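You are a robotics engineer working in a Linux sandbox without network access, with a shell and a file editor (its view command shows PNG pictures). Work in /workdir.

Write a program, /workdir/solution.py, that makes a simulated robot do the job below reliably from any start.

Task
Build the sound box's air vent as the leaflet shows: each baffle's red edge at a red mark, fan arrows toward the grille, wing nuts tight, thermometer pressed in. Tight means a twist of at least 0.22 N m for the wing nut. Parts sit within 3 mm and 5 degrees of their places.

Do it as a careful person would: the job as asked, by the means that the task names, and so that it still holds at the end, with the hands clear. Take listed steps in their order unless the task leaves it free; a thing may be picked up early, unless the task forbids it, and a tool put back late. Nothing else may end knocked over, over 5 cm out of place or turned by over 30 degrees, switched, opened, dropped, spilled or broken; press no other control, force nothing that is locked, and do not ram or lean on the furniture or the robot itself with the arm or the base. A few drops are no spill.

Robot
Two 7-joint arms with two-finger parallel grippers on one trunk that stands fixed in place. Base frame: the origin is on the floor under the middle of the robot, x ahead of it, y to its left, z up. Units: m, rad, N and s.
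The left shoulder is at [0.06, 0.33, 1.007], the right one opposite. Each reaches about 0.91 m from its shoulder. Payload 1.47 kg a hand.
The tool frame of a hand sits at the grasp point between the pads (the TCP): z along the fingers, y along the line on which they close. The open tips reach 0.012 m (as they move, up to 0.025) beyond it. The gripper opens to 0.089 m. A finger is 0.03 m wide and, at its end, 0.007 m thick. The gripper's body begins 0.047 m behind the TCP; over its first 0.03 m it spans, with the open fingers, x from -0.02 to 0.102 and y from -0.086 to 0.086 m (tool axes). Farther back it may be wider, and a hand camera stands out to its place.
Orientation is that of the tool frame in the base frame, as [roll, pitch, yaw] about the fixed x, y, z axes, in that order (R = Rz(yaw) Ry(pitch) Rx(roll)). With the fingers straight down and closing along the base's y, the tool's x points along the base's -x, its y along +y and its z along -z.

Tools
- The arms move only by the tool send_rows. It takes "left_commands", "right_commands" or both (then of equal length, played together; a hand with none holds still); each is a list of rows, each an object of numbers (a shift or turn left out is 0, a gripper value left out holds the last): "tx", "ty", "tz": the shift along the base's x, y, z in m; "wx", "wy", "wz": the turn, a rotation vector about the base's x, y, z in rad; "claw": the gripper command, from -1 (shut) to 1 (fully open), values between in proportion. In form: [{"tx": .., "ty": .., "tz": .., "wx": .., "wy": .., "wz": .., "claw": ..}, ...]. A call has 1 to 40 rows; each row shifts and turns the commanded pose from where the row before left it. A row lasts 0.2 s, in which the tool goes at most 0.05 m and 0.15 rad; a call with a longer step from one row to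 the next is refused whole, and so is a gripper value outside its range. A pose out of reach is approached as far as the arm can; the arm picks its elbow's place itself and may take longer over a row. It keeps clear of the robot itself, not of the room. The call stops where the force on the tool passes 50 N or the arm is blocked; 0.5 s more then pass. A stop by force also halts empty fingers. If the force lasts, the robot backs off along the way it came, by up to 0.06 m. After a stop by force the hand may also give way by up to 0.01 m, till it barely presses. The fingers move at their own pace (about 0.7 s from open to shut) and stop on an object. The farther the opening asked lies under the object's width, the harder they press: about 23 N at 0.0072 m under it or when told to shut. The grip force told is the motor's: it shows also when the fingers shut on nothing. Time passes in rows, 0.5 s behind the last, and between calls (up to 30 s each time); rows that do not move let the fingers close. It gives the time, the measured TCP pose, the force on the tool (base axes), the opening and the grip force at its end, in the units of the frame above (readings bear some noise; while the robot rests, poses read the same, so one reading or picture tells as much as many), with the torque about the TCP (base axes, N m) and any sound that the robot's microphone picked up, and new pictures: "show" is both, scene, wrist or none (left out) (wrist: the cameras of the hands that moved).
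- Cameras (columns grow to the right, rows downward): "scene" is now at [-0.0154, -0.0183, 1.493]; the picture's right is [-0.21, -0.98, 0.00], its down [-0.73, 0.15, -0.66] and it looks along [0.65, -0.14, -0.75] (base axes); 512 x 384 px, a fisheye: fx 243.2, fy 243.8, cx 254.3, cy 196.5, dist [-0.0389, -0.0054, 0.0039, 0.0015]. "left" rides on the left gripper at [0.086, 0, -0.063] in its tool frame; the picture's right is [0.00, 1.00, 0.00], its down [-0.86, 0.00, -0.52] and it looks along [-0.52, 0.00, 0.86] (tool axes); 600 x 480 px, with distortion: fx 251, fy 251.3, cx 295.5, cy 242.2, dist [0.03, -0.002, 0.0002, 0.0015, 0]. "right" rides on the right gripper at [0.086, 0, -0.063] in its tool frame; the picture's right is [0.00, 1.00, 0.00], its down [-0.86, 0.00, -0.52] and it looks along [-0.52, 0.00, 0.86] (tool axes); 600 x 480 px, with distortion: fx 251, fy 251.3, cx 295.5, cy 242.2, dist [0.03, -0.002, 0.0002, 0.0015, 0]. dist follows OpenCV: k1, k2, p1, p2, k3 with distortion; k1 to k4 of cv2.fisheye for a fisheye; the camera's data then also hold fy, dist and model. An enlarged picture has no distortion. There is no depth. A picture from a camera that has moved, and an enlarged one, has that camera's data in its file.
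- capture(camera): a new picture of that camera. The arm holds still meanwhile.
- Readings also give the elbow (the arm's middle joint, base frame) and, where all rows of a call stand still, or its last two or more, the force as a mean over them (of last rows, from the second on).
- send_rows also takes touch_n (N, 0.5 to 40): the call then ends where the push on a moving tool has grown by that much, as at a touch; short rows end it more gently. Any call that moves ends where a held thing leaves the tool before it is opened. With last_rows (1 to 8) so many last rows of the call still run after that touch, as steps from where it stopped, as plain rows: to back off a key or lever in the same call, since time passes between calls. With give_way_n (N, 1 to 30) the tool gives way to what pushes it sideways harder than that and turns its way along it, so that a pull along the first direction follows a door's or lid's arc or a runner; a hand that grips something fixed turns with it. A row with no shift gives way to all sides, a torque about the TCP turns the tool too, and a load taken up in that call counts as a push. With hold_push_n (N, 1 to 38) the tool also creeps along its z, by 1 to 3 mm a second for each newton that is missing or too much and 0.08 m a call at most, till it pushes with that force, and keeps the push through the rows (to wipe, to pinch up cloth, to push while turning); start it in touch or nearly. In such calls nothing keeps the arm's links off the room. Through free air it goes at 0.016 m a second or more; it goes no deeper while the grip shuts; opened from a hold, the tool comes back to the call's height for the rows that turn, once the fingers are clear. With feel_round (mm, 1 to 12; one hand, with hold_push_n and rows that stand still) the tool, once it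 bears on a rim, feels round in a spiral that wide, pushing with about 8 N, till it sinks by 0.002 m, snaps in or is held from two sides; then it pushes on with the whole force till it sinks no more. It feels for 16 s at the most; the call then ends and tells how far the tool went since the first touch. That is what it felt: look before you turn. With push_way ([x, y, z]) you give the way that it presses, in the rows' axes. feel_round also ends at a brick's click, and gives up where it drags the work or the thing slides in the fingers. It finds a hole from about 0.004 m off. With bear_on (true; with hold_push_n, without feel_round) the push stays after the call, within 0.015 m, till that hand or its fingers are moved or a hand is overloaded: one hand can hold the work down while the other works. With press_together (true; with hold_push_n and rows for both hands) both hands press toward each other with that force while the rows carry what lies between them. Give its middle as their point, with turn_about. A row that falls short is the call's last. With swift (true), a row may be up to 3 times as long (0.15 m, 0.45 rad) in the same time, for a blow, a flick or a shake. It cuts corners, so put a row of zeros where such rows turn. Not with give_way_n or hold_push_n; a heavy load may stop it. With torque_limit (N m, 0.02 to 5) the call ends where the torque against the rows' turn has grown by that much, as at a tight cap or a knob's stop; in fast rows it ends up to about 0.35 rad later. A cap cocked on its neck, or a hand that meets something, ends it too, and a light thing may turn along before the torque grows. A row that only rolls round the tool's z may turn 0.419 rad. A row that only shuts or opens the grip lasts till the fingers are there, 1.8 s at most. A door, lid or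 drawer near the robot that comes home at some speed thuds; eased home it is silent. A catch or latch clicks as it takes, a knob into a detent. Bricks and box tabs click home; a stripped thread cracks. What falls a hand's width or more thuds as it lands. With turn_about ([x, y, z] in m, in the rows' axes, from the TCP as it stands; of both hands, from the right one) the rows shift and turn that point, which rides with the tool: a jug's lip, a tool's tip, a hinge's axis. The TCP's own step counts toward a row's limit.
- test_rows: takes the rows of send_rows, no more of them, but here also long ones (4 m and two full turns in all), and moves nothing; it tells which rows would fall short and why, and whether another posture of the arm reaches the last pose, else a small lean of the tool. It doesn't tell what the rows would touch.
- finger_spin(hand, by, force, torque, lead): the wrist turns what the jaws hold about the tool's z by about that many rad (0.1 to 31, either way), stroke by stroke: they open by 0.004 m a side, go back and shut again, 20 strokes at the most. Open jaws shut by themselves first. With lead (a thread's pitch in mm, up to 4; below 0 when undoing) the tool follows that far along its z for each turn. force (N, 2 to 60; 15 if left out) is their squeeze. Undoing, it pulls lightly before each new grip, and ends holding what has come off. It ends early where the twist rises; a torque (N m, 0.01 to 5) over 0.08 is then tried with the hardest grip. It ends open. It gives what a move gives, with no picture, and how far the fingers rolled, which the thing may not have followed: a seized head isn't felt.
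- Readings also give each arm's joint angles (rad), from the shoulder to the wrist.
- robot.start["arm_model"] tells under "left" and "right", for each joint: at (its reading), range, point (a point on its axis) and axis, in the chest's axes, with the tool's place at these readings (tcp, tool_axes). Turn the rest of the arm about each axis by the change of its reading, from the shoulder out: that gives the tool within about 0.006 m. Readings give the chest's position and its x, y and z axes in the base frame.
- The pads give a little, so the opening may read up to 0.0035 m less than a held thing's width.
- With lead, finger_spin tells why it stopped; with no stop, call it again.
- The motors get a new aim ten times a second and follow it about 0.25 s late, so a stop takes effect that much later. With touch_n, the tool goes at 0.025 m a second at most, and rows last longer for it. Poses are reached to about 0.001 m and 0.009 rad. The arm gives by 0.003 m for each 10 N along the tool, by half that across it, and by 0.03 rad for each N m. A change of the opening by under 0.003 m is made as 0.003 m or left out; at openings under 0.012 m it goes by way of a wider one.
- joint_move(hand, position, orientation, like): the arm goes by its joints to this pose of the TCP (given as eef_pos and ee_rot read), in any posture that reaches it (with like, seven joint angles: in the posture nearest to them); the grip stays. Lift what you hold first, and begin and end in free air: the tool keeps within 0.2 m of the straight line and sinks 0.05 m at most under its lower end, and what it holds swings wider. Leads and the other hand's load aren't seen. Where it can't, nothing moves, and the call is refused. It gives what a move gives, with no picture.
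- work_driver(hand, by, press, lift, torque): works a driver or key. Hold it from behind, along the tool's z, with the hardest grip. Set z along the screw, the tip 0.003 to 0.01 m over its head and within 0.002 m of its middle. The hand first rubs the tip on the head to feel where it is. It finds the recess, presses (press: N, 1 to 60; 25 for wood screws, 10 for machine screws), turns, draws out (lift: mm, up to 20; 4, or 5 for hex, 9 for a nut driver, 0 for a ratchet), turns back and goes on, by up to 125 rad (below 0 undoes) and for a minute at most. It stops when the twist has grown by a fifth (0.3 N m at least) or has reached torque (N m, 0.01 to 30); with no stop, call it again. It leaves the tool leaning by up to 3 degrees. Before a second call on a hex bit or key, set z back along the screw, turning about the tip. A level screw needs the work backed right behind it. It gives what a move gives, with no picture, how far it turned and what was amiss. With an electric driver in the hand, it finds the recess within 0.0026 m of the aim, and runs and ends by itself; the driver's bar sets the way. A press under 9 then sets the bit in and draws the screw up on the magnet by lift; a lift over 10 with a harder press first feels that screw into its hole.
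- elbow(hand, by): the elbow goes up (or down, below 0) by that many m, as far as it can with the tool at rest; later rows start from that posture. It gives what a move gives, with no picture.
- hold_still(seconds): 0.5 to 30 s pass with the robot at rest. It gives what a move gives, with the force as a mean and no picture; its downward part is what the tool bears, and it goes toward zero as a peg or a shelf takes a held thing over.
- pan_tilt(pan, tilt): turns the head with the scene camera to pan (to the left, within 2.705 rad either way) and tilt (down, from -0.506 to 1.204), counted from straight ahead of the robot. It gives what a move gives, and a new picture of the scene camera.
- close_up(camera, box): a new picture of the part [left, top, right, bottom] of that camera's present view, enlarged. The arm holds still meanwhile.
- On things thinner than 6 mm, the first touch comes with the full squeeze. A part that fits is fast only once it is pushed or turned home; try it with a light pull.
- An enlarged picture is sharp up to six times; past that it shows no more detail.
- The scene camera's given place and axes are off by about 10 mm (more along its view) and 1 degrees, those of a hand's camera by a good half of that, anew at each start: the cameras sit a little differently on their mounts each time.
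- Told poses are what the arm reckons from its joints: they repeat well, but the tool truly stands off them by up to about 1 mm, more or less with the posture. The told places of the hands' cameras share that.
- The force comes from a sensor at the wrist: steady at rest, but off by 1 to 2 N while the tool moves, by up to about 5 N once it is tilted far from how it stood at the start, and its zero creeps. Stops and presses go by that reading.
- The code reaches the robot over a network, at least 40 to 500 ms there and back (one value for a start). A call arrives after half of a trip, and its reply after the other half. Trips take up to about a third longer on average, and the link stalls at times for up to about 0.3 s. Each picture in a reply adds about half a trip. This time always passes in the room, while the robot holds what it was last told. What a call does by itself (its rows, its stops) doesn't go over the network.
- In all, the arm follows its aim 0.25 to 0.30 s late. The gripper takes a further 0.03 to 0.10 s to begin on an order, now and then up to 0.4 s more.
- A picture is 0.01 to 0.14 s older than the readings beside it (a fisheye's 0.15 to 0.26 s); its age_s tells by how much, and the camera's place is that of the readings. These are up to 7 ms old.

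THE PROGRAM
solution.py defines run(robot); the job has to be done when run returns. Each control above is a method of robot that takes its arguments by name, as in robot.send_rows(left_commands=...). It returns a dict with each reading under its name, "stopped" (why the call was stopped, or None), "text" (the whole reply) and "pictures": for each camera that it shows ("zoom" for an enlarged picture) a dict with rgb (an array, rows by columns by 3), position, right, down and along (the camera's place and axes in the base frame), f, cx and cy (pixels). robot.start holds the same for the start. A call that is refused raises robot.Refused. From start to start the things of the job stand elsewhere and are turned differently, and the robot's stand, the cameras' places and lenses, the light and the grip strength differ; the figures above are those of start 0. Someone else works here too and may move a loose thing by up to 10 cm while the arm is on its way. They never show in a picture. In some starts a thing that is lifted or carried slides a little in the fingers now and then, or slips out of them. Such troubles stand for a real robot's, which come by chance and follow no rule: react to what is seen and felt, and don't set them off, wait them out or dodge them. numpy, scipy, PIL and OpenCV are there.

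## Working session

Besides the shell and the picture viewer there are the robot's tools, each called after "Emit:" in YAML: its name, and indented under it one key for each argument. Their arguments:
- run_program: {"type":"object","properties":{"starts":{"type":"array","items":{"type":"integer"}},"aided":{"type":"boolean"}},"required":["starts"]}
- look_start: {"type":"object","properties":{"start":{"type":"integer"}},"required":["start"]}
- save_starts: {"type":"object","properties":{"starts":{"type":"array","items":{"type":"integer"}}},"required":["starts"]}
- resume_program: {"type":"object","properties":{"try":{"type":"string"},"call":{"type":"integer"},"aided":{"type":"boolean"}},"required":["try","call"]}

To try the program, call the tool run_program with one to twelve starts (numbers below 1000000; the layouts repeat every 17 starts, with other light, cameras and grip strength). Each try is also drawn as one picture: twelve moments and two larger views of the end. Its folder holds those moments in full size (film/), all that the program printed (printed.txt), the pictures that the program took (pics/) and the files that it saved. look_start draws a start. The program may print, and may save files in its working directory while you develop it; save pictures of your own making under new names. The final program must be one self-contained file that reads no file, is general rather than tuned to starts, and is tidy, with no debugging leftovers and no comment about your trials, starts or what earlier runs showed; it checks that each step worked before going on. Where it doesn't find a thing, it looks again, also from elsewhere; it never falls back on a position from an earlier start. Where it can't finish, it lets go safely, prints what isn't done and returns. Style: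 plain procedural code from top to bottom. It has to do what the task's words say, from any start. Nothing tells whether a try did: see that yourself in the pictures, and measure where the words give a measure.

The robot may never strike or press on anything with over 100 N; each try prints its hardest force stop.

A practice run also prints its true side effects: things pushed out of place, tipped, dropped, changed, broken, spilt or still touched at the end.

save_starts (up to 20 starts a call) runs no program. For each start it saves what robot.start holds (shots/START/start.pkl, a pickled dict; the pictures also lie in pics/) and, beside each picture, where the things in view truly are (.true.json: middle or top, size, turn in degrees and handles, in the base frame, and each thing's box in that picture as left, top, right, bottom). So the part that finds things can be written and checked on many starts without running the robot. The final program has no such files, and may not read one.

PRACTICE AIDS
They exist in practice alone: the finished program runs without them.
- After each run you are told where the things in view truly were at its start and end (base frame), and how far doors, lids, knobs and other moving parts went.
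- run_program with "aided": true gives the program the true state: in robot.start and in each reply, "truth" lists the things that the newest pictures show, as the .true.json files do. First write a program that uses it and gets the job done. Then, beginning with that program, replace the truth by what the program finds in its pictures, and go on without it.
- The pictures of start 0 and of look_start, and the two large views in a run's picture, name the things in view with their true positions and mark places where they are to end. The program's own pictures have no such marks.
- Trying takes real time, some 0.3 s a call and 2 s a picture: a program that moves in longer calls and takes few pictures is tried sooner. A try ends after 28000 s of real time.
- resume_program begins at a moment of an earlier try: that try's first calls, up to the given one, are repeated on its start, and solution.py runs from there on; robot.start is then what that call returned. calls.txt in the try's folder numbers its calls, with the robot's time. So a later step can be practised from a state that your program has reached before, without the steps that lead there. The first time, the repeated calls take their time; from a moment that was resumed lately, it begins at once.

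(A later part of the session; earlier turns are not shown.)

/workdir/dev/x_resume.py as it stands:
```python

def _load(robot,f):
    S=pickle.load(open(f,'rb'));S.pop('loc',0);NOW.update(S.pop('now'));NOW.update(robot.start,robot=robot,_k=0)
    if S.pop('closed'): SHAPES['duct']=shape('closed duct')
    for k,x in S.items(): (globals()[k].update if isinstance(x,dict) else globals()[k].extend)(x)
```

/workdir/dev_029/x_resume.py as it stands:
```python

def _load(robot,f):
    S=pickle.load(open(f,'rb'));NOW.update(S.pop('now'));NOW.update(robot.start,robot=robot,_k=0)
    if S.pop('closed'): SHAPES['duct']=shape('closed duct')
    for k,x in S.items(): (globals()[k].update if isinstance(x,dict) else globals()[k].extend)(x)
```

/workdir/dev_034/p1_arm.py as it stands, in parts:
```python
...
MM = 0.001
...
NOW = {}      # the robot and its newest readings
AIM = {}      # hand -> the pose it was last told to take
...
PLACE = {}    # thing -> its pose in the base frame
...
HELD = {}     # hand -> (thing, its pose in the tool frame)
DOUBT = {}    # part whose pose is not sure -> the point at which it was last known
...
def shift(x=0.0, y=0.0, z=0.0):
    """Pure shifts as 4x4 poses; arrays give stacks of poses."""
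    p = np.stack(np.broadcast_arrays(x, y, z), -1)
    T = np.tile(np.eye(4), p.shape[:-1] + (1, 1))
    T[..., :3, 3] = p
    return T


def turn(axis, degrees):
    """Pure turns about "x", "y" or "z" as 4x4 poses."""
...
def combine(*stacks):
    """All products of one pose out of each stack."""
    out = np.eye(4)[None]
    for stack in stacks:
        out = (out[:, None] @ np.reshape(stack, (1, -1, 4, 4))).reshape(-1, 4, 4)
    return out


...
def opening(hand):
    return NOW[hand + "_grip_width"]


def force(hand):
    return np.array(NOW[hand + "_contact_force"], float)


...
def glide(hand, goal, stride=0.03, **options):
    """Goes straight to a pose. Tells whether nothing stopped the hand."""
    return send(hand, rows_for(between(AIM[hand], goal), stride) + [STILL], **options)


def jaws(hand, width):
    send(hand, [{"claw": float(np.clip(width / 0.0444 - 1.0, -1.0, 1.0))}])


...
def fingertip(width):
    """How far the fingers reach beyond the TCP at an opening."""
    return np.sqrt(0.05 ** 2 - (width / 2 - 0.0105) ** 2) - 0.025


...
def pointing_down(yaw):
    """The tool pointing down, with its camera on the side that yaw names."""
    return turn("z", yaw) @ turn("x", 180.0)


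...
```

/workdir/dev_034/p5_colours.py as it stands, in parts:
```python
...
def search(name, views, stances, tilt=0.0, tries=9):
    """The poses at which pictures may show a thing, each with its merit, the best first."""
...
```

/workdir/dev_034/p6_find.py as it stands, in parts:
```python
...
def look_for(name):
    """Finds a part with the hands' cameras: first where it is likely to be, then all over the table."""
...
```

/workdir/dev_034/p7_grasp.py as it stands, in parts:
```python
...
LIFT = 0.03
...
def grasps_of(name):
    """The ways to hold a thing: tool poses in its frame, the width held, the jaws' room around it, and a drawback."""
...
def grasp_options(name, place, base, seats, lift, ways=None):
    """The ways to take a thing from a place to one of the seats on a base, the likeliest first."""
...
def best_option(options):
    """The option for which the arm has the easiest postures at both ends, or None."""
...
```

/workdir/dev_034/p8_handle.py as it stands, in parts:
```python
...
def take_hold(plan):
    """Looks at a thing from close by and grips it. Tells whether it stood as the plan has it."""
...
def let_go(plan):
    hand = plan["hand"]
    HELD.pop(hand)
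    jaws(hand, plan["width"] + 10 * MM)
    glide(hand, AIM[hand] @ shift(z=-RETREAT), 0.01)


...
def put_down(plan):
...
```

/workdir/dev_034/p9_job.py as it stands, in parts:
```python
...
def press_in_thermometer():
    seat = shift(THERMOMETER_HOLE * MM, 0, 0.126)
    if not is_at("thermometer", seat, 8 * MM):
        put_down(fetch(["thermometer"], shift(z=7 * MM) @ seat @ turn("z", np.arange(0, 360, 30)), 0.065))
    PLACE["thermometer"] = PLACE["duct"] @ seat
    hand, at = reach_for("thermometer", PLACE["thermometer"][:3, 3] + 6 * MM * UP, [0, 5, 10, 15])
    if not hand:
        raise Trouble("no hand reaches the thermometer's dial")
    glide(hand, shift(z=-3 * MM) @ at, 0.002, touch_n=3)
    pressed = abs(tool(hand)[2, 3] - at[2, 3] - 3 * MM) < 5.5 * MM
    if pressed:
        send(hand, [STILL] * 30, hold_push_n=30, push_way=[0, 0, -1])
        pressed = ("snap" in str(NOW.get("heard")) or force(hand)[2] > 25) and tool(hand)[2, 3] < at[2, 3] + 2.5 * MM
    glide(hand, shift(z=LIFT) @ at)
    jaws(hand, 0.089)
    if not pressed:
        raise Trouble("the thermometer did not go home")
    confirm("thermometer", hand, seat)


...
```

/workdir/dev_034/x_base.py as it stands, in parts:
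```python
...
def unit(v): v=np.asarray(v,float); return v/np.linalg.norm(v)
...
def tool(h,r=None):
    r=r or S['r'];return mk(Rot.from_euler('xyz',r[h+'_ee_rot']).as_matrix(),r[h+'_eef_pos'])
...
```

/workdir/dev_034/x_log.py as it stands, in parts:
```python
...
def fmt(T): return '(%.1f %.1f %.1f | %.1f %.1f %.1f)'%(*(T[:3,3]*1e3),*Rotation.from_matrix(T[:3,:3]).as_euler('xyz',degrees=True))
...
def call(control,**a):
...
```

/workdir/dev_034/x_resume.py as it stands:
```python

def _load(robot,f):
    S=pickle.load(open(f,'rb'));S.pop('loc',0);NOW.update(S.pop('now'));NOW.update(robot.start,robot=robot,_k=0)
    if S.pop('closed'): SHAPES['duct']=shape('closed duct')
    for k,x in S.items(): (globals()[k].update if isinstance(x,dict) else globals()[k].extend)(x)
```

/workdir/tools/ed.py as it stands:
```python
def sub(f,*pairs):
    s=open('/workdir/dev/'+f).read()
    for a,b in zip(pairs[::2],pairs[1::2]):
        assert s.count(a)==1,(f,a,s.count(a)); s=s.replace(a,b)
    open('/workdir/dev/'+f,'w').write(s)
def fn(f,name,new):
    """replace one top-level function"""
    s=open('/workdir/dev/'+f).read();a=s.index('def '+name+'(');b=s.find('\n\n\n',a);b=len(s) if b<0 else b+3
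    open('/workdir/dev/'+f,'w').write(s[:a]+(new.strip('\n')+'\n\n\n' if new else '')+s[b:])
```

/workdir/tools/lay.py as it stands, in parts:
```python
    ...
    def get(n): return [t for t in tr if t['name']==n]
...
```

```bash
cd /workdir; python3 - <<'EOT'
import sys;sys.path.insert(0,'tools')
from ed import *
sub('p9_job.py','''pressed = ("snap" in str(NOW.get("heard")) or force(hand)[2] > 25) and tool(hand)[2, 3] < at[2, 3] + 2.5 * MM''','''pressed = "snap" in str(NOW.get("heard")) or (force(hand)[2] > 25 and tool(hand)[2, 3] < at[2, 3] + 3.5 * MM)''')
EOT
for f in runs/0{12,13,14,15,16,18,19,20,29,30}_*/log.txt; do grep -H -B7 -m2 "TROUBLE.*slipped" $f 2>/dev/null| sed "s/runs.//; s/.log.txt//; s/M \[.*\] w/w/; s/F \[.*\] w/w/" | grep -v "fit " | cut -c1-170; done; cat tools/slides.py
```

```text
016_start0-[692 1510] FOLLOW wing nut 2 True colour 1.00
016_start0-[693 1512]   . send_ r {'touch_n': 6} (744.1 -460.5 869.8 | -180.0 -20.2 14.1) w 19.5 g 0.1  
016_start0-[694 1516]   . send_ r {'touch_n': 4} (758.3 -456.8 827.5 | 179.9 -20.2 14.1) w 19.5 g 0.0  
016_start0-[695 1517]   . send_ r  (758.4 -456.6 827.5 | 179.9 -20.2 14.1) w 3.2 g 20.0  
016_start0-[696 1519]   . send_ r {'touch_n': 12} (758.5 -456.4 849.4 | 179.9 -20.2 14.1) w 0.0 g 18.4 STOP stopped in row 6 (right hand): the held thing left the tool 
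016_start0:[696 1519] TROUBLE the wing nut slipped out of the fingers
016_start0:[696 1519] TROUBLE the wing nut slipped out of the fingers
016_start15-[97 250]   . send_ r {'touch_n': 4} (465.9 -513.1 818.4 | 179.8 -0.1 -165.9) w 40.8 g 0.1  
016_start15-[98 252]   . send_ r  (466.0 -513.3 818.6 | 179.9 0.0 -165.9) w 24.3 g 28.4  
016_start15-[99 254]   . send_ r {'touch_n': 12} (466.3 -513.1 848.6 | 179.9 0.0 -165.9) w 24.3 g 27.5  
016_start15-[100 256]   . send_ r  (466.4 -513.3 879.1 | 179.9 0.0 -165.9) w 24.3 g 28.2  
016_start15-[101 259]   . joint r  (466.2 -512.9 939.3 | 179.9 0.0 -165.9) w 24.3 g 27.9  
016_start15-[102 261]   . joint r  (534.6 -435.1 960.2 | -179.7 -0.5 -130.7) w 0.0 g 17.5 STOP stopped (right hand): the held thing left the tool 
016_start15-[102 261] TROUBLE the right arm was stopped: stopped (right hand): the held thing left the tool; the commanded pose is now the measured one
016_start15:[102 261] TROUBLE the fan slipped out of the fingers
016_start3-[95 240]   . send_ r {'touch_n': 4} (581.5 -654.3 817.3 | -179.8 -0.3 176.5) w 40.8 g 0.0  
016_start3-[96 242]   . send_ r  (581.6 -654.4 817.7 | -179.7 -0.2 176.5) w 24.3 g 27.7  
016_start3-[97 245]   . send_ r {'touch_n': 12} (581.6 -654.4 847.6 | -179.8 -0.2 176.5) w 24.8 g 27.5  
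016_start3-[98 246]   . send_ r  (581.2 -654.0 857.8 | -179.8 -0.3 176.5) w 24.8 g 27.6  
016_start3-[99 248]   . joint r  (580.1 -654.8 997.3 | -179.8 -0.3 176.6) w 24.8 g 28.1  
016_start3-[100 250]   . joint r  (609.4 -598.4 994.6 | 179.8 0.2 -165.7) w 0.0 g 17.2 STOP stopped (right hand): the held thing left the tool thud
016_start3-[100 250] TROUBLE the right arm was stopped: stopped (right hand): the held thing left the tool; the commanded pose is now the measured one
016_start3:[100 250] TROUBLE the fan slipped out of the fingers
018_start43-[336 596]   . send_ r {'touch_n': 6} (747.1 -302.0 869.2 | -179.8 0.1 -2.6) w 20.5 g 0.2  
018_start43-[337 600]   . send_ r {'touch_n': 4} (747.0 -302.4 824.1 | -179.8 0.1 -2.7) w 20.5 g 0.0  
018_start43-[338 601]   . send_ r  (747.0 -302.4 824.2 | -179.8 0.1 -2.7) w 3.2 g 25.2  
018_start43-[339 603]   . send_ r {'touch_n': 12} (746.8 -302.3 854.8 | -179.8 0.1 -2.7) w 3.2 g 25.7  
018_start43-[340 604]   . send_ r  (746.8 -302.4 874.5 | -179.8 0.1 -2.6) w 0.0 g 22.9 STOP stopped in row 3 (right hand): the held thing left the tool 
018_start43-[341 606]   . joint r  (708.4 -175.5 941.5 | -180.0 0.0 30.5) w 0.0 g 22.4  
018_start43-[342 608]   . hold_ r  (708.4 -175.5 941.5 | -180.0 0.0 30.5) w 0.0 g 22.5  
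018_start43:[342 608] TROUBLE the wing nut slipped out of the fingers
--
018_start43-[454 786]   . joint r  (735.2 -246.0 884.7 | -179.9 -9.9 -2.5) w 19.8 g 0.0  
018_start43-[455 787]   . hold_ r  (735.2 -246.1 884.5 | -179.9 -9.9 -2.5) w 19.8 g 0.0  
018_start43-[457 789]   . send_ r {'touch_n': 6} (737.7 -246.2 869.9 | -179.9 -9.9 -2.5) w 19.8 g 0.1  
018_start43-[458 792]   . send_ r {'touch_n': 4} (745.2 -246.0 825.4 | -179.9 -9.9 -2.5) w 19.8 g 0.1  
018_start43-[459 793]   . send_ r  (745.1 -246.4 825.8 | 179.9 -10.0 -2.5) w 3.2 g 24.7  
018_start43-[460 795]   . send_ r {'touch_n': 12} (744.7 -245.7 849.6 | 179.9 -9.9 -2.5) w 0.0 g 23.3 STOP stopped in row 6 (right hand): the held thing left the tool 
018_start43:[460 795] TROUBLE the wing nut slipped out of the fingers
020_start43-[336 596]   . send_ r {'touch_n': 6} (722.7 -300.7 861.0 | -179.9 0.2 -2.4) w 20.5 g 0.2  
020_start43-[337 599]   . send_ r {'touch_n': 4} (722.8 -300.7 816.6 | -179.9 0.2 -2.4) w 20.5 g 0.1  
020_start43-[338 601]   . send_ r  (722.8 -300.7 816.6 | -179.9 0.2 -2.4) w 3.2 g 25.0  
020_start43-[339 603]   . send_ r {'touch_n': 12} (723.5 -300.6 846.2 | -179.9 0.2 -2.4) w 3.2 g 25.0  
020_start43-[340 604]   . send_ r  (723.0 -300.5 866.6 | -179.9 0.2 -2.4) w 0.0 g 22.6 STOP stopped in row 3 (right hand): the held thing left the tool 
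020_start43-[341 605]   . joint r  (683.2 -175.4 933.4 | 179.8 -0.1 0.4) w 0.0 g 23.0  
020_start43-[342 606]   . hold_ r  (683.8 -175.2 934.0 | 179.9 0.0 0.4) w 0.0 g 22.6  
020_start43:[342 606] TROUBLE the wing nut slipped out of the fingers
029_start56-[461 960]   . hold_ r  (691.3 -254.0 878.1 | 179.9 0.2 -2.2) w 20.4 g 0.0  
029_start56-[463 963]   . send_ r {'touch_n': 6} (691.2 -252.8 862.8 | 179.9 0.2 -2.2) w 20.4 g 0.0  
029_start56-[464 966]   . send_ r {'touch_n': 4} (691.1 -252.9 817.4 | 179.9 0.2 -2.2) w 20.4 g 0.1  
029_start56-[465 968]   . send_ r  (691.1 -252.9 817.5 | 179.9 0.2 -2.2) w 3.2 g 25.2  
029_start56-[466 970]   . send_ r {'touch_n': 12} (691.3 -253.0 848.0 | 179.9 0.2 -2.2) w 3.2 g 25.1  
029_start56-[467 972]   . send_ r  (691.5 -253.0 867.8 | 179.9 0.2 -2.2) w 0.0 g 21.0 STOP stopped in row 3 (right hand): the held thing left the tool 
029_start56:[467 972] TROUBLE the wing nut slipped out of the fingers
030_start5-[331 660]   . joint r  (738.0 -309.3 878.3 | 180.0 0.0 -3.0) w 20.0 g 0.0  
030_start5-[332 661]   . hold_ r  (738.1 -309.7 878.0 | 180.0 0.0 -3.0) w 20.0 g 0.1  
030_start5-[334 663]   . send_ r {'touch_n': 6} (738.5 -309.7 863.2 | -180.0 0.1 -2.5) w 20.0 g 0.0  
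030_start5-[335 666]   . send_ r {'touch_n': 4} (738.7 -309.7 817.8 | -180.0 0.0 -2.5) w 20.0 g 0.0  
030_start5-[336 668]   . send_ r  (738.7 -309.7 817.8 | -180.0 0.0 -2.5) w 3.2 g 22.0  
030_start5-[337 670]   . send_ r {'touch_n': 12} (738.5 -309.8 849.1 | -180.0 0.0 -2.5) w 0.0 g 20.5 STOP stopped in row 8 (right hand): the held thing left the tool 
030_start5:[337 670] TROUBLE the wing nut slipped out of the fingers
import sys,re,glob,numpy as np
for f in sorted(sum([glob.glob(f'runs/{a}/log.txt') for a in sys.argv[1:]],[])):
    out=[];last=None
    for l in open(f):
        m=re.search(r"\[(\d+) .*fit sight_load ([a-z ]+?)( \d)? \[.*share ([\d.]+) d \(([-\d.]+) ([-\d.]+) ([-\d.]+) \| ([-\d.]+) ([-\d.]+) ([-\d.]+)\) ERR\(([-\d.]+) ([-\d.]+) ([-\d.]+)",l)
        if m and m[1]!=last:
            last=m[1];v=np.array(m.groups()[4:],float);d=v[:3]-v[6:]
            out.append('%s %.0f/%.0f/%.0f'%(m[2][:3],np.hypot(*d[:2]),d[2],np.linalg.norm(v[3:6])))
        if 'left the tool' in l and 'TROUBLE' not in l: out.append('DROP')
    print(f[5:-8],' | '.join(out[:14]))
```

```bash
cd /workdir && python3 tools/slides.py '016*' '018*' '019*' '020*' '029*' '030*' | cut -c1-230
```

```text
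016_start0 fil 0/-6/0 | fan 1/-1/1 | gri 1/2/1 | gri 1/-1/0 | baf 1/1/0 | baf 6/-2/1 | baf 2/-1/0 | baf 1/1/1 | baf 1/0/0 | lid 0/-8/0 | win 1/-1/0 | win 7/-10/0 | win 7/-10/0 | win 7/-10/0
016_start11 fil 1/1/0 | fan 1/-2/1 | gri 0/1/0 | baf 1/0/0 | baf 1/1/1 | baf 1/1/1 | baf 2/1/1 | lid 0/-0/1 | win 0/-0/0 | the 1/-0/1 | the 1/0/7
016_start12 fil 1/-10/0 | fan 1/-7/1 | gri 0/1/0 | baf 4/2/0 | baf 3/1/1 | baf 1/1/1 | baf 1/2/1 | lid 1/0/0 | win 1/1/0 | the 1/-5/0 | the 6/-2/1
016_start13 
016_start14 
016_start15 fil 1/1/0 | DROP
016_start16 fil 0/1/1 | fan 1/1/1 | gri 2/2/0 | baf 1/1/0 | baf 1/1/1 | baf 1/1/0 | baf 1/0/1 | lid 1/0/1 | the 1/-1/2
016_start2 fil 1/1/0 | fan 1/1/1 | gri 1/1/0 | baf 1/1/0 | baf 1/1/0 | baf 1/0/1 | baf 1/1/1 | lid 1/-0/0 | win 0/0/0 | win 3/-3/0 | win 3/-3/0 | the 1/1/1
016_start3 fil 1/1/1 | DROP | fan 0/-2/1 | gri 4/2/1 | baf 1/1/0 | baf 1/-8/1 | baf 1/1/0 | baf 1/1/1 | lid 1/-0/0 | the 1/-0/2
016_start5 fil 1/1/1 | fan 1/-2/0 | DROP | gri 1/2/1 | gri 4/-2/1 | gri 2/-7/4 | gri 12/-11/2 | gri 9/-16/1
016_start8 fil 0/1/0 | fan 1/-2/0 | gri 2/1/0 | baf 2/1/0 | baf 1/1/0 | baf 0/1/0 | baf 1/0/0 | lid 1/0/0 | the 1/0/0 | the 2/1/4
016_start9 fil 0/1/0 | fan 1/-2/1 | DROP | gri 2/1/1
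018_start34 fil 1/1/0 | fan 2/-2/1 | fan 1/0/1 | fan 1/0/1 | fan 1/0/1 | fan 0/1/1 | fan 1/1/1
018_start39 fil 1/2/0 | fan 2/-6/1 | gri 0/1/0 | baf 1/-2/0 | baf 2/-2/1 | baf 2/0/1 | baf 1/1/0 | baf 1/-3/1 | lid 2/-6/0 | the 1/1/1 | the 0/-2/1 | the 0/-1/1 | the 1/-1/1 | the 1/-0/1
018_start43 fil 1/1/0 | fan 1/-1/1 | gri 1/1/1 | baf 1/-0/1 | baf 1/-1/1 | baf 1/1/0 | baf 1/-8/2 | baf 1/1/1 | lid 1/-1/0 | DROP | DROP | the 0/-0/1 | the 4/-0/1 | the 0/2/5
018_start47 fil 1/1/0 | fan 1/-1/1 | fan 0/0/1 | gri 2/2/1 | baf 0/-0/0 | baf 1/0/1 | baf 0/1/1 | baf 1/1/0 | lid 0/-1/1 | the 0/-0/0
018_start48 fil 0/1/1 | fan 1/-2/1 | fan 1/0/1 | fan 1/-0/1 | gri 2/1/1 | baf 2/1/0 | baf 0/1/0 | baf 4/1/0 | baf 3/1/1 | lid 1/0/0 | the 0/0/0 | the 2/2/8
018_start49 fil 1/0/1 | fan 2/1/1 | fan 2/2/1 | fan 1/1/1 | fan 3/2/1 | fan 3/2/1 | gri 2/1/1 | gri 11/1/1 | baf 2/2/1 | baf 4/1/1 | baf 2/2/1 | baf 1/1/0 | lid 1/0/0 | the 2/0/1
019_start39 
020_start43 DROP
029_start51 fil 1/1/0 | fan 1/-2/1 | gri 1/1/0 | baf 1/1/0 | baf 4/1/1 | baf 1/1/1 | baf 1/1/1 | lid 0/-0/1 | lid 1/0/2 | lid 1/0/2 | lid 1/0/2 | the 0/0/1
029_start53 fil 5/2/1 | fan 1/1/1 | gri 0/1/1 | baf 1/1/0 | baf 2/0/0 | baf 1/1/1 | baf 0/1/1 | lid 1/0/0 | the 2/0/2
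029_start55 fil 1/1/1 | fan 1/-1/1 | gri 1/1/0 | baf 0/0/1 | baf 1/1/0 | baf 1/1/0 | baf 2/1/1 | lid 0/-1/0 | the 1/-1/1 | the 0/-1/1
029_start56 fil 0/1/1 | fan 3/-9/2 | gri 1/1/1 | baf 1/-4/1 | baf 2/1/1 | baf 3/-3/2 | baf 0/0/1 | baf 1/0/0 | lid 1/0/0 | DROP
029_start57 fil 0/1/0 | fan 1/-2/1 | gri 1/1/0 | baf 2/1/0 | baf 2/0/0 | baf 1/1/0 | baf 0/0/1 | lid 1/-0/0 | the 1/-0/0
029_start59 fil 1/2/0 | fan 1/-2/0 | gri 1/2/1 | baf 1/1/0 | baf 1/1/0 | baf 1/-1/1 | baf 1/2/1 | lid 1/0/0 | the 2/-3/1 | the 2/1/0
029_start60 fil 1/1/1 | fan 1/-1/1 | gri 1/1/1 | baf 1/1/1 | baf 1/2/1 | baf 4/1/1 | baf 1/1/1 | baf 2/1/1 | lid 1/0/0
029_start63 fil 0/2/1 | fan 0/-2/0 | gri 1/2/0 | baf 3/1/1 | baf 2/1/1 | baf 1/1/0 | baf 2/-5/1 | lid 1/-0/0 | the 1/-4/0 | the 0/-0/1
029_start65 fil 1/0/0 | fan 1/-2/1 | gri 2/2/1 | baf 1/1/0 | baf 1/-5/1 | baf 3/1/0 | baf 3/-0/0 | lid 1/0/0 | the 0/0/2 | the 1/-0/1
029_start67 fil 3/2/0 | fan 1/1/1 | gri 2/2/0 | baf 0/1/0 | baf 0/1/1 | baf 0/-5/1 | baf 0/1/1 | lid 2/-0/0 | the 1/-1/2
030_start1 lid 0/-1/0
030_start13 lid 1/-0/0
030_start4 lid 1/-0/0
030_start5 lid 1/-1/0 | DROP
```

```bash
cd /workdir && for f in runs/0{20,29,30,31,32}_*/log.txt; do echo -n "$f: "; python3 - $f <<'EOT'
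import sys,re
out=[];st=0
for l in open(sys.argv[1]):
    m=re.search(r'PLAN +wing nut.*grasp \(([-\d.]+) ([-\d.]+) ([-\d.]+)',l)
    if m: g=float(m[3])
    if 'sight_stud' in l: st=1
    m=re.search(r"touch_n': [34]\} \(([-\d.]+) ([-\d.]+) ([-\d.]+).*STOP",l)
    if st and m: out.append('stud%+.1f'%(float(m[3])-850-g));st=0
    m=re.search(r'LOWER wing nut . (.*)',l)
    if m: out.append('rest'+m[1])
    if 'TROUBLE' in l: out.append('T:'+l.split('TROUBLE')[1].strip()[-22:])
print(' '.join(out))
EOT
done; grep -A3 "^\[46[4-6] " runs/029_start56/log.txt | cut -c1-200 | head -5; ls runs/029_start56/pics | tail -3
```

```text
runs/020_start43/log.txt: T:ped out of the fingers stud-1.7 T: wing nut to its place T: wing nut to its place T: wing nut to its place T: wing nut to its place T: wing nut to its place T: wing nut to its place
runs/029_start51/log.txt: rest-1.6 stud-0.2 rest-1.3 stud-0.1
runs/029_start53/log.txt: rest-1.0 stud-0.1 stud-0.5
runs/029_start55/log.txt: rest-0.8 stud+0.1 stud+1.6 T:er is not where it was
runs/029_start56/log.txt: rest-0.5 stud+2.8 T:ped out of the fingers T: is nowhere to be seen T: wing nut to its place T: wing nut to its place T: wing nut to its place T: wing nut to its place
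runs/029_start57/log.txt: rest-1.2 stud+0.0 stud-1.8
runs/029_start59/log.txt: stud-0.2 stud-1.3
runs/029_start60/log.txt: rest-0.2 T: close on the wing nut rest-0.7 stud+0.2 T: close on the wing nut T:be taken the right way T:be taken the right way T:be taken the right way T:be taken the right way T:be taken the right way
runs/029_start63/log.txt: rest1.7 stud-0.3 stud+0.1
runs/029_start65/log.txt: rest-0.8 stud+0.2 stud-0.3
runs/029_start67/log.txt: stud+0.2 stud+3.0
runs/030_start1/log.txt: rest-0.6 rest-0.9
runs/030_start13/log.txt: rest-0.7 T:ht hand does not reach rest1.7 T:ht hand does not reach rest0.7 T:ht hand does not reach rest0.1 T:ht hand does not reach rest0.0
runs/030_start4/log.txt: rest-0.9
runs/030_start5/log.txt: T:ht hand does not reach rest0.2 T:ht hand does not reach rest-0.2 T:ht hand does not reach rest1.4 T:ht hand does not reach rest1.6 T:ped out of the fingers T:ht hand does not reach T:ut is not where it was rest-0.8
runs/031_start60/log.txt: rest-0.0 stud+0.3
runs/032_start60/log.txt: rest-0.2 rest-0.3 stud-0.6
[464 966]   . send_ r {'touch_n': 4} (691.1 -252.9 817.4 | 179.9 0.2 -2.2) F [0.2, -0.1, -0.1] M [0.01, 0.02, 0.01] w 20.4 g 0.1  
[465 968]   . send_ r  (691.1 -252.9 817.5 | 179.9 0.2 -2.2) F [0.0, -0.2, -0.2] M [0.02, -0.01, 0.01] w 3.2 g 25.2  
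[466 970]   . send_ r {'touch_n': 12} (691.3 -253.0 848.0 | 179.9 0.2 -2.2) F [0.0, 0.0, -0.3] M [0.0, -0.01, 0.0] w 3.2 g 25.1  
[467 972]   . send_ r  (691.5 -253.0 867.8 | 179.9 0.2 -2.2) F [-0.1, 0.0, -0.1] M [-0.01, -0.02, 0.0] w 0.0 g 21.0 STOP stopped in row 3 (right hand): the held thing left the tool 
[467 972] TROUBLE the wing nut slipped out of the fingers
901_zoom.png
902_zoom.json
902_zoom.png
```

```bash
cd /workdir && cat > /tmp/xr.py <<'EOT'
def run(robot):
    _load(robot,'/workdir/runs/029_start56/step9_453.pkl');NOW["calibrated"]=True
    mode=open('/tmp/mode').read().strip();name='wing nut 1';sides=pointing_down(np.array([90.,-90.]))
    ways={'astride':[(combine(shift(z=1.5*MM),sides,shift(z=-fingertip(38*MM))),38*MM,12*MM,0.)],
          'hub':[(combine(shift(z=1.5*MM),pointing_down(np.array([0.,180.])),shift(z=-fingertip(14*MM))),14*MM,12*MM,0.)],
          'wing':grasps_of(name)[:1]}[mode]
    def tr(hand):
        call('capture',camera=hand);L=[t for t in NOW['truth'] if t['name']=='wing nut']
        t=min(L,key=lambda t:np.linalg.norm(t['centre']-tool(hand)[:3,3])) if L else None
        print('z%.0f w%.1f'%(tool(hand)[2,3]*1e3,opening(hand)*1e3),t and (np.round((t['centre']-tool(hand)[:3,3])*1e3).tolist(),t['tilt']),end=' | ')
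    for k in range(6):
        plan=best_option(grasp_options(name,PLACE[name],None,[PLACE[name]],LIFT,ways));hand=plan['hand']
        try:
            take_hold(plan);tr(hand)
            glide(hand,shift(z=LIFT)@AIM[hand],.005,touch_n=12);tr(hand)
            glide(hand,shift(z=.04)@AIM[hand],.015);tr(hand)
            glide(hand,shift(-.15,0,.03)@AIM[hand]);tr(hand)
            glide(hand,shift(.15,0,-.03)@AIM[hand]);tr(hand)
            put_down(plan);print()
        except Trouble as e: print(e);tr(hand);break
EOT
echo astride > /tmp/mode; tools/mk.sh dev/x_log.py dev/x_resume.py /tmp/xr.py
```

```text
(no output)
```

Emit:
resume_program:
  try: "runs/029_start56"
  call: 453
  aided: true

```text
start 56: the program ran to its end; ended at 1160 s after 125 calls; force stops 0; side effects: none; picture: runs/036_start56/film.png
truly, at the start (base frame, m): plywood duct middle [0.699, -0.002, 0.79], turned -79.0 degrees; green grille middle [0.574, -0.333, 0.781], turned -93.0 degrees; fan middle [0.641, -0.465, 0.776], turned -102.0 degrees; baffle board middle [0.664, 0.45, 0.781], turned -105.0 degrees; baffle board middle [0.651, 0.402, 0.781], turned -105.0 degrees; baffle board middle [0.638, 0.354, 0.781], turned -105.0 degrees; baffle board middle [0.624, 0.306, 0.781], turned -105.0 degrees; dust filter middle [0.578, -0.273, 0.781], turned -93.0 degrees; duct lid middle [0.493, -0.02, 0.746], turned -88.0 degrees; wing nut middle [0.716, -0.255, 0.799], turned -3.0 degrees; fan holder middle [0.574, -0.338, 0.741], turned -93.0 degrees; wing nut holder middle [0.713, -0.315, 0.762], turned -93.0 degrees
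truly, at the end (base frame, m): plywood duct middle [0.689, 0.0, 0.79], turned -82.0 degrees; baffle board middle [0.7, -0.087, 0.786], turned 98.0 degrees; baffle board middle [0.689, 0.007, 0.786], turned 98.0 degrees; baffle board middle [0.696, -0.039, 0.786], turned -82.0 degrees; duct lid middle [0.689, 0.0, 0.851], turned -82.0 degrees; wing nut middle [0.717, -0.255, 0.799], turned -1.0 degrees; dial thermometer middle [0.886, -0.356, 0.742], turned -79.0 degrees; wing nut holder middle [0.713, -0.315, 0.762], turned -93.0 degrees; fan holder middle [0.574, -0.338, 0.741], turned -93.0 degrees; leaflet middle [0.956, -0.037, 0.863], turned -94.0 degrees
z815 w37.6 ([-1.0, -1.0, -15.0], 1) | z846 w37.6 ([-1.0, -0.0, -16.0], 1) | z886 w37.6 ([-1.0, -0.0, -16.0], 1) | z916 w37.6 ([-1.0, -1.0, -16.0], 1) | z885 w37.6 ([-1.0, -1.0, -15.0], 1) | 
z816 w37.6 ([-1.0, -1.0, -16.0], 1) | z846 w37.6 ([-1.0, -1.0, -18.0], 0) | z885 w37.6 ([-0.0, -1.0, -17.0], 0) | z916 w37.6 ([-0.0, -2.0, -17.0], 0) | z885 w37.6 ([-1.0, -2.0, -17.0], 0) | 
z817 w37.6 ([0.0, -1.0, -17.0], 1) | z847 w37.6 ([-0.0, -1.0, -18.0], 1) | z888 w37.6 ([-0.0, -1.0, -17.0], 1) | z917 w37.6 ([-0.0, -1.0, -18.0], 1) | z886 w37.6 ([-0.0, -1.0, -17.0], 1) | 
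z820 w37.6 ([-0.0, -3.0, -19.0], 0) | z850 w37.6 ([-0.0, -3.0, -20.0], 0) | z890 w37.6 ([-1.0, -3.0, -20.0], 0) | z919 w38.1 ([-1.0, -4.0, -21.0], 0) | z889 w38.1 ([0.0, -3.0, -21.0], 0) | 
z825 w38.1 ([-1.0, 5.0, -25.0], 2) | z855 w38.1 ([-1.0, 5.0, -25.0], 2) | z896 w38.1 ([-1.0, 5.0, -26.0], 1) | z925 w38.1 ([-0.0, 5.0, -25.0], 1) | z894 w38.1 ([0.0, 5.0, -25.0], 2) | 
z825 w38.1 ([-1.0, -6.0, -25.0], 2) | z856 w38.1 ([-0.0, -5.0, -26.0], 2) | z896 w38.1 ([-1.0, -6.0, -26.0], 3) | z925 w38.1 ([-1.0, -6.0, -25.0], 3) | z894 w38.1 ([-0.0, -5.0, -22.0], 1) |
```

```bash
echo wing > /tmp/mode
```

```text
(no output)
```

Emit:
resume_program:
  try: "runs/029_start56"
  call: 453
  aided: true

```text
start 56: the program ran to its end; ended at 1146 s after 125 calls; force stops 0; side effects: none; picture: runs/037_start56/film.png
truly, at the start (base frame, m): plywood duct middle [0.699, -0.002, 0.79], turned -79.0 degrees; green grille middle [0.574, -0.333, 0.781], turned -93.0 degrees; fan middle [0.641, -0.465, 0.776], turned -102.0 degrees; baffle board middle [0.664, 0.45, 0.781], turned -105.0 degrees; baffle board middle [0.651, 0.402, 0.781], turned -105.0 degrees; baffle board middle [0.638, 0.354, 0.781], turned -105.0 degrees; baffle board middle [0.624, 0.306, 0.781], turned -105.0 degrees; dust filter middle [0.578, -0.273, 0.781], turned -93.0 degrees; duct lid middle [0.493, -0.02, 0.746], turned -88.0 degrees; wing nut middle [0.716, -0.255, 0.799], turned -3.0 degrees; fan holder middle [0.574, -0.338, 0.741], turned -93.0 degrees; wing nut holder middle [0.713, -0.315, 0.762], turned -93.0 degrees
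truly, at the end (base frame, m): plywood duct middle [0.689, 0.0, 0.79], turned -82.0 degrees; baffle board middle [0.682, 0.056, 0.786], turned -82.0 degrees; duct lid middle [0.689, 0.0, 0.851], turned -82.0 degrees; wing nut middle [0.716, -0.255, 0.799], turned 0.0 degrees; wing nut middle [0.664, 0.185, 0.853], turned -118.0 degrees; wing nut holder middle [0.713, -0.315, 0.762], turned -93.0 degrees; fan holder middle [0.574, -0.338, 0.741], turned -93.0 degrees; leaflet middle [0.956, -0.037, 0.863], turned -94.0 degrees
z818 w3.2 ([25.0, -2.0, -18.0], 0) | z848 w3.2 ([25.0, -2.0, -19.0], 0) | z888 w3.2 ([24.0, -2.0, -18.0], 0) | z918 w3.2 ([24.0, -2.0, -18.0], 0) | z888 w3.2 ([25.0, -2.0, -18.0], 0) | 
z820 w3.2 ([-21.0, -0.0, -20.0], 0) | z850 w3.2 ([-21.0, -0.0, -21.0], 0) | z889 w3.2 ([-21.0, 0.0, -20.0], 0) | z920 w3.2 ([-21.0, -1.0, -21.0], 0) | z890 w3.2 ([-21.0, -0.0, -21.0], 0) | 
z820 w3.2 ([23.0, -1.0, -20.0], 0) | z851 w3.2 ([24.0, -1.0, -21.0], 0) | z891 w3.2 ([24.0, -1.0, -21.0], 0) | z920 w3.2 ([24.0, -1.0, -21.0], 0) | z890 w3.2 ([24.0, -2.0, -20.0], 0) | 
z824 w3.2 ([22.0, -0.0, -24.0], 0) | z854 w3.2 ([22.0, -2.0, -24.0], 0) | z893 w3.2 ([22.0, -1.0, -24.0], 0) | z924 w3.2 ([22.0, -1.0, -24.0], 0) | z893 w3.2 ([22.0, -1.0, -24.0], 0) | 
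z825 w3.2 ([20.0, -1.0, -25.0], 1) | z856 w3.2 ([21.0, -1.0, -26.0], 0) | z895 w3.2 ([21.0, -1.0, -25.0], 0) | z925 w3.2 ([21.0, -0.0, -25.0], 0) | z895 w3.2 ([21.0, -1.0, -25.0], 0) | 
z825 w3.2 ([21.0, -1.0, -25.0], 0) | z856 w3.2 ([21.0, -1.0, -26.0], 0) | z896 w3.2 ([21.0, -1.0, -26.0], 0) | z924 w3.2 ([21.0, -1.0, -25.0], 0) | z895 w3.2 ([22.0, -1.0, -26.0], 0) |
```

```bash
cd /workdir; cat tools/show.py tools/relook.py tools/nutplan.py; python3 tools/show.py 3 520 033_start56:539 033_start56:542 033_start56:545 033_start56:563 033_start56:566 033_start56:569
```

```text
"""show.py cols size run:n[:thing,thing] ... -> pics/m.png (things as known before that picture)"""
import sys;sys.path.insert(0,'tools')
from lay import *
G=load_all(globals());ims=[];run=None
for a in sys.argv[3:]:
    p=a.split(':')
    if 'start' in p[0]: run=p.pop(0)
    v=load_view(G,run,int(p[0]));th=[(n,T) for n,T in PLACE.items() if len(p)>1 and (p[1]=='all' or any(n.startswith(k) for k in p[1].split(',')))]
    ims.append(label(overlay(G,v,th,int(sys.argv[2])),f'{run} {p[0]} {v["camera"]}'))
grid(ims,int(sys.argv[1]))
"""relook.py GLOB [MAX]: redo the logged close searches with the present code"""
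import sys,time,glob,re;sys.path.insert(0,'tools')
from lay import *
G=load_all(globals());N={'wing nut':('wing nut',.0095),'thermometer':('dial thermometer',-.033),'fan':('fan',0),'grille':('green grille',0),'filter':('dust filter',0),'baffle':('baffle board',0),'lid':('duct lid',.0165)}
for d in sorted(glob.glob('runs/'+sys.argv[1])):
    done=set();out=[]
    for l in open(d+'/log.txt'):
        m=re.search(r'SEARCH ([a-z 0-9]+?) \[(\d+), (\d+), (\d+)\] \[.(....)',l)
        if m and m.group(2) not in done and len(done)<int((sys.argv+[99])[2]):
            done.add(m.group(2));V=[load_view(G,d[5:],int(n)) for n in m.groups()[1:4]];t=time.time();name=m.group(1);tn,z=N[kind(name)]
            T,me=best_find(name,V);c=carry(T,np.array([[0,0,z]]))[0]
            L=[x for x in NOW.get('truth') or [] if x['name']==tn];x=min(L,key=lambda x:np.linalg.norm(c-x['centre']),default=None)
            out.append('%s%s:%s>%.2f(%s)'%(name[0],m.group(2),m.group(5),me,'%.0fmm %.0f/%.0f'%(1e3*np.linalg.norm(c-x['centre']),np.degrees(np.arccos(min(T[2,2],1))),x['tilt']) if x else '-'))
    print(d[5:],*out,flush=True)
"""nutplan.py pkl N : plans for random fallen nuts"""
import sys,time;sys.path.insert(0,'tools')
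from lay import *
G=load_all(globals());load_state(G,sys.argv[1]);rng=np.random.default_rng(1)
for f in ('park','jaws','go_near','glide','send'): G[f]=lambda *a,**k:None
G['look_for']=lambda n:None
o=G['reach_for'];L=[]
def rf(n,p,l,s):
    r=o(n,p,l,s)
    if r[0]: L.append('push%.0f(back %.0f, tilt %.0f)'%(np.linalg.norm(s)*1e3,np.linalg.norm((p-middle_of(n))[:2])*1e3,np.degrees(np.arccos(-r[1][2,2]))));AIM[r[0]]=r[1]
    return r
G['reach_for']=rf
n=[b for b in NUTS if b not in BUILT][0];x,_=next_stud();home=PLACE['nut holder']@shift(-.03)
for k in range(int(sys.argv[2])):
    while 1:
        p=home[:2,3]+rng.uniform(0,1)**2*(PLACE['duct'][:2,3]-home[:2,3])+rng.normal(size=2)*.06
        T=shift(*p,TABLE+.0085)@turn('z',rng.uniform(0,360))@turn('x',112.);H=carry(T,shape(n)['hull']);H[:,2]=TABLE+.0045
        if clearance(H[None],0.,['table',n])[0]>0: break
    PLACE[n]=T;L.clear();t=time.time();FAILED.clear()
    try:
        for _ in range(4):
            pl=choose_route([n],shift(x*MM,0,.12)@turn('z',np.arange(0,360,30)),.03)
            if pl: L.append('PLAN %s %.1f'%(pl['hand'],pl['cost']));break
            pl=lift_out(n)
            if pl: L.append('LIFT %s%.0f'%(pl['hand'][0],np.degrees(np.arccos(min(1,-(pl['from']@pl['grasp'])[2,2])))));PLACE[n]=nudge(pl['seat'],[0,0,-.001,0,0,rng.uniform(-3,3)]);continue
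            drag_out(n)
    except Trouble as e: L.append('FAIL')
    print(p.round(2),*L,'%.0fs'%(time.time()-t),flush=True)
```

View /workdir/pics/m.png

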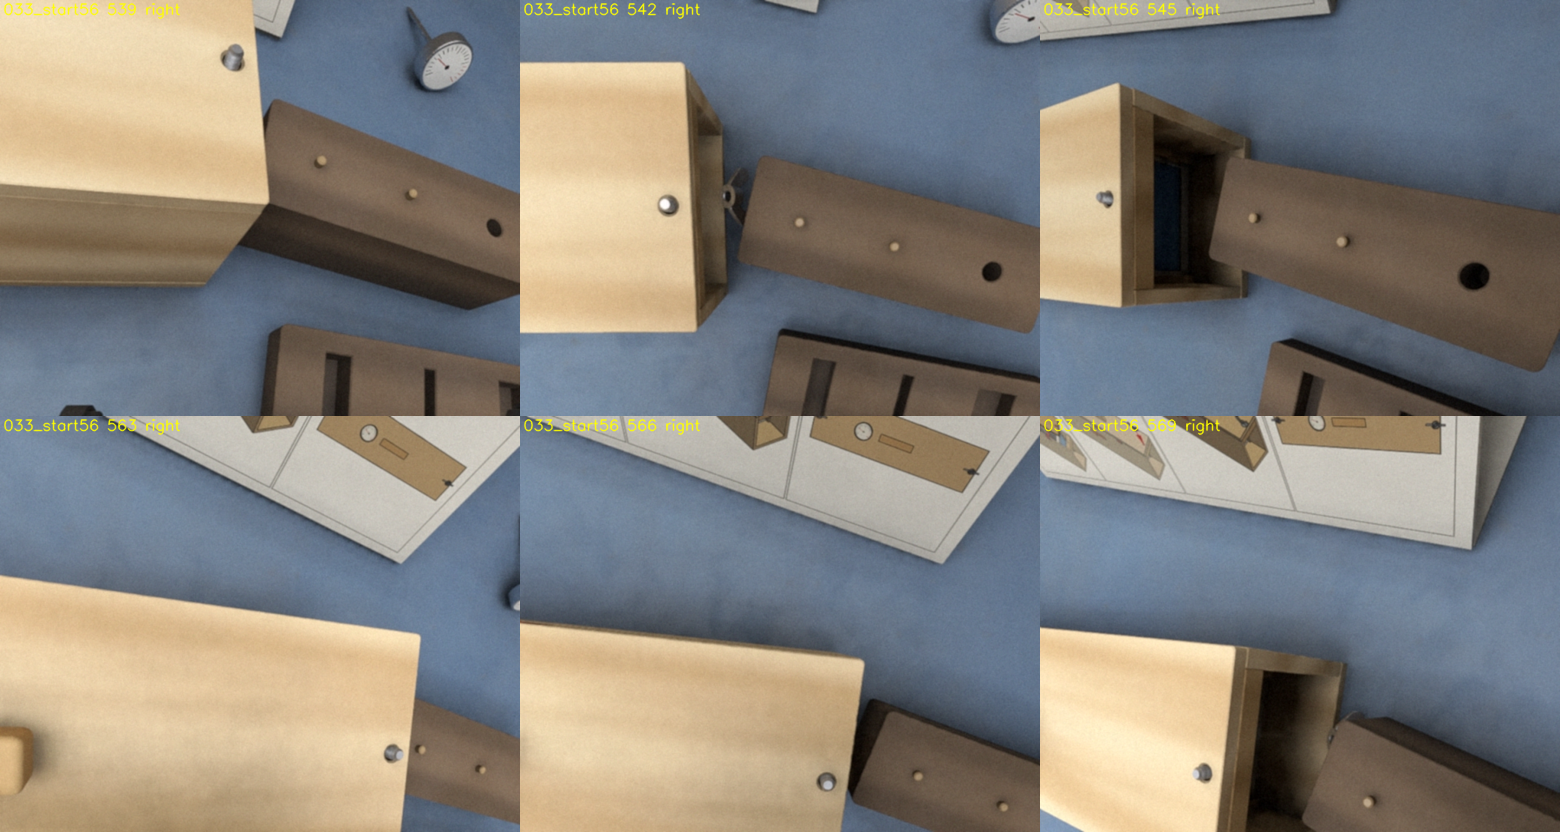

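```bash
cd /workdir && cat > /tmp/xr.py <<'EOT'
def run(robot):
    _load(robot,'/workdir/runs/029_start56/step9_453.pkl');NOW["calibrated"]=True
    name='nut holder';sides=pointing_down(np.array([90.,-90.]))
    ways=[(combine(shift(x*MM,0,45*MM),turn('z',90.),turn('x',np.arange(-20,21,10)),sides,shift(z=-6*MM)),60*MM,22*MM,0.) for x in (35,60)]
    plan=best_option(grasp_options(name,PLACE[name],None,[PLACE[name]@shift(.04)],0.,ways));hand=plan['hand']
    take_hold(plan);print(opening(hand),fmt(tool(hand)))
    way=unit(PLACE[name][:3,3]-PLACE['duct'][:3,3])*[1,1,0]
    for k in range(2):
        ok=glide(hand,shift(*(.02*way))@AIM[hand],.003,touch_n=15);print(ok,fmt(tool(hand)),force(hand))
        if not ok: break
    let_go(plan)
    # natural drops of the nut
    name='wing nut 1';DOUBT[name]=PLACE[name][:3,3];look_for(name)
    plan=best_option(grasp_options(name,PLACE[name],None,[PLACE[name]],LIFT,grasps_of(name)[:1]));hand=plan['hand']
    take_hold(plan);glide(hand,shift(z=LIFT)@AIM[hand],.005,touch_n=12);HELD.clear();jaws(hand,.02);glide(hand,shift(z=.1)@AIM[hand]);call('capture',camera=hand)
EOT
tools/mk.sh dev/x_log.py dev/x_resume.py /tmp/xr.py
```

```text
(no output)
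```

Emit:
resume_program:
  try: "runs/029_start56"
  call: 453
  aided: true

```text
start 56: the program ran to its end; ended at 1019 s after 42 calls; force stops 0; side effects: none; picture: runs/038_start56/film.png
truly, at the start (base frame, m): plywood duct middle [0.699, -0.002, 0.79], turned -79.0 degrees; green grille middle [0.574, -0.333, 0.781], turned -93.0 degrees; fan middle [0.641, -0.465, 0.776], turned -102.0 degrees; baffle board middle [0.664, 0.45, 0.781], turned -105.0 degrees; baffle board middle [0.651, 0.402, 0.781], turned -105.0 degrees; baffle board middle [0.638, 0.354, 0.781], turned -105.0 degrees; baffle board middle [0.624, 0.306, 0.781], turned -105.0 degrees; dust filter middle [0.578, -0.273, 0.781], turned -93.0 degrees; duct lid middle [0.493, -0.02, 0.746], turned -88.0 degrees; wing nut middle [0.716, -0.255, 0.799], turned -3.0 degrees; fan holder middle [0.574, -0.338, 0.741], turned -93.0 degrees; wing nut holder middle [0.713, -0.315, 0.762], turned -93.0 degrees
truly, at the end (base frame, m): plywood duct middle [0.689, 0.0, 0.79], turned -82.0 degrees; baffle board middle [0.682, 0.056, 0.786], turned -82.0 degrees; duct lid middle [0.689, 0.0, 0.851], turned -82.0 degrees; wing nut middle [0.718, -0.293, 0.799], turned 5.0 degrees; wing nut middle [0.664, 0.185, 0.853], turned -118.0 degrees; dial thermometer middle [0.886, -0.356, 0.742], turned -79.0 degrees; wing nut holder middle [0.716, -0.353, 0.762], turned -92.0 degrees; fan holder middle [0.574, -0.338, 0.741], turned -93.0 degrees; leaflet middle [0.956, -0.037, 0.863], turned -94.0 degrees
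0.06 (711.6 -350.3 780.2 | 179.7 -0.2 87.8)
True (713.3 -369.7 780.4 | 179.7 -0.3 87.8) [-0.8  0.9  0.3]
True (714.8 -389.4 780.3 | 179.7 -0.4 87.7) [ 0.3  0.7 -0.7]
```

```bash
cd /workdir; python3 - <<'EOT'
import pickle,glob,re,numpy as np
for r,n0 in (('016_start0',696),('018_start43',342),('018_start43',460),('020_start43',342),('029_start56',467),('030_start5',337),('033_start56',518),('016_start3',100),('016_start15',102)):
    seen=[]
    for f in sorted(glob.glob(f'runs/{r}/views/*.pkl'),key=lambda f:int(re.findall(r'\d+',f)[-1])):
        n=int(re.findall(r'\d+',f)[-1])
        if n0-8<n<n0+45:
            for t in pickle.load(open(f,'rb'))['now'].get('truth') or []:
                k=(t['name'][-6:],tuple(t['centre']),t['tilt'])
                if t['name'] in (('wing nut','wing nut holder') if n0>200 else ('fan',)) and not any(k[0]==s[0] and np.linalg.norm(np.subtract(k[1],s[1]))<.003 for s in seen): seen.append(k+(n,))
    print(r,n0,seen)
EOT
sed -n 50,90p tools/lay.py
```

```text
016_start0 696 [('ng nut', (0.684, -0.319, 0.853), 0, 692), ('ng nut', (0.767, -0.454, 0.799), 0, 692), ('holder', (0.782, -0.457, 0.762), 0, 692), ('ng nut', (0.764, -0.455, 0.799), 0, 715), ('ng nut', (0.521, -0.04, 0.794), 1, 731), ('ng nut', (0.521, -0.037, 0.772), 5, 735), ('ng nut', (0.52, -0.034, 0.774), 8, 739)]
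018_start43 342 [('ng nut', (0.751, -0.247, 0.799), 0, 335), ('ng nut', (0.748, -0.302, 0.799), 0, 335), ('holder', (0.748, -0.307, 0.762), 0, 335), ('ng nut', (0.708, -0.174, 0.917), 1, 383), ('ng nut', (0.709, -0.174, 0.892), 1, 386)]
018_start43 460 [('ng nut', (0.751, -0.247, 0.799), 0, 456), ('holder', (0.748, -0.307, 0.762), 0, 456), ('ng nut', (0.71, -0.174, 0.853), 0, 481)]
020_start43 342 [('ng nut', (0.751, -0.247, 0.799), 0, 335), ('ng nut', (0.748, -0.302, 0.799), 0, 335), ('holder', (0.748, -0.307, 0.762), 0, 335), ('ng nut', (0.703, -0.308, 0.735), 112, 363)]
029_start56 467 [('ng nut', (0.716, -0.255, 0.799), 0, 462), ('holder', (0.713, -0.315, 0.762), 0, 462), ('ng nut', (0.717, -0.229, 0.794), 126, 482)]
030_start5 337 [('ng nut', (0.455, -0.057, 0.739), 0, 333), ('ng nut', (0.714, -0.309, 0.799), 0, 333), ('holder', (0.714, -0.315, 0.762), 0, 333), ('ng nut', (0.714, -0.186, 0.915), 0, 379)]
033_start56 518 [('ng nut', (0.717, -0.229, 0.794), 126, 513), ('holder', (0.713, -0.315, 0.762), 0, 513), ('ng nut', (0.727, -0.203, 0.738), 138, 533), ('holder', (0.709, -0.304, 0.762), 0, 539)]
016_start3 100 [('fan', (0.58, -0.654, 0.776), 0, 93), ('fan', (0.695, -0.604, 0.776), 0, 114), ('fan', (0.566, -0.042, 0.913), 1, 142)]
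016_start15 102 [('fan', (0.466, -0.514, 0.78), 0, 95), ('fan', (0.526, -0.491, 0.784), 69, 116)]
def load_cal(G,s):
    L=pickle.load(open(f'/workdir/runs/007_start{s}/cal.pkl','rb'));G['MOUNT'].update(L['mount']);G['PLACE'].clear();G['PLACE'].update(L['place']);return L['views']
def load_all(g):
    G=load_src(*[f.split('/')[-1] for f in sorted(glob.glob('/workdir/dev/p*.py'))]);g.update({k:v for k,v in G.items() if not k.startswith('__')});return G
def load_state(G,f):
    S=pickle.load(open(glob.glob(f if f[0]=='/' else '/workdir/runs/'+f)[0],'rb'));v=S.pop('view',None) or S.pop('loc',None)
    G['NOW'].update(S.pop('now'));G['SHAPES'].pop('duct',None)
    if S.pop('closed'): G['SHAPES']['duct']=G['shape']('closed duct')
    for k,x in S.items():
        G[k].clear();(G[k].update if isinstance(x,dict) else G[k].extend)(x)
    return v
def load_view(G,run,n):
    d=glob.glob(f'/workdir/runs/{run}')[0];v=load_state(G,f'{d}/views/{n:03d}.pkl')
    if v['png'] is None:
        k=v.get('k') or sum('close_up' in l for l in open(d+'/calls.txt').readlines()[:n])
        F=sorted(glob.glob(d+'/pics/*_zoom.png'),key=lambda f:int(f.split('/')[-1].split('_')[0]))
        last=pickle.load(open(max(glob.glob(d+'/views/*'),key=lambda f:int(f.split('/')[-1][:-4])),'rb'))['view'].get('k',len(F))
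        v['rgb']=cv2.imread(F[k-1+len(F)-last])[:,:,::-1].copy()
    else: v['rgb']=cv2.imdecode(v['png'],1)
    return v
def label(im,t):
    cv2.putText(im,t,(3,14),0,.5,(0,255,255),1,cv2.LINE_AA);return im
class Refused(Exception): pass
```

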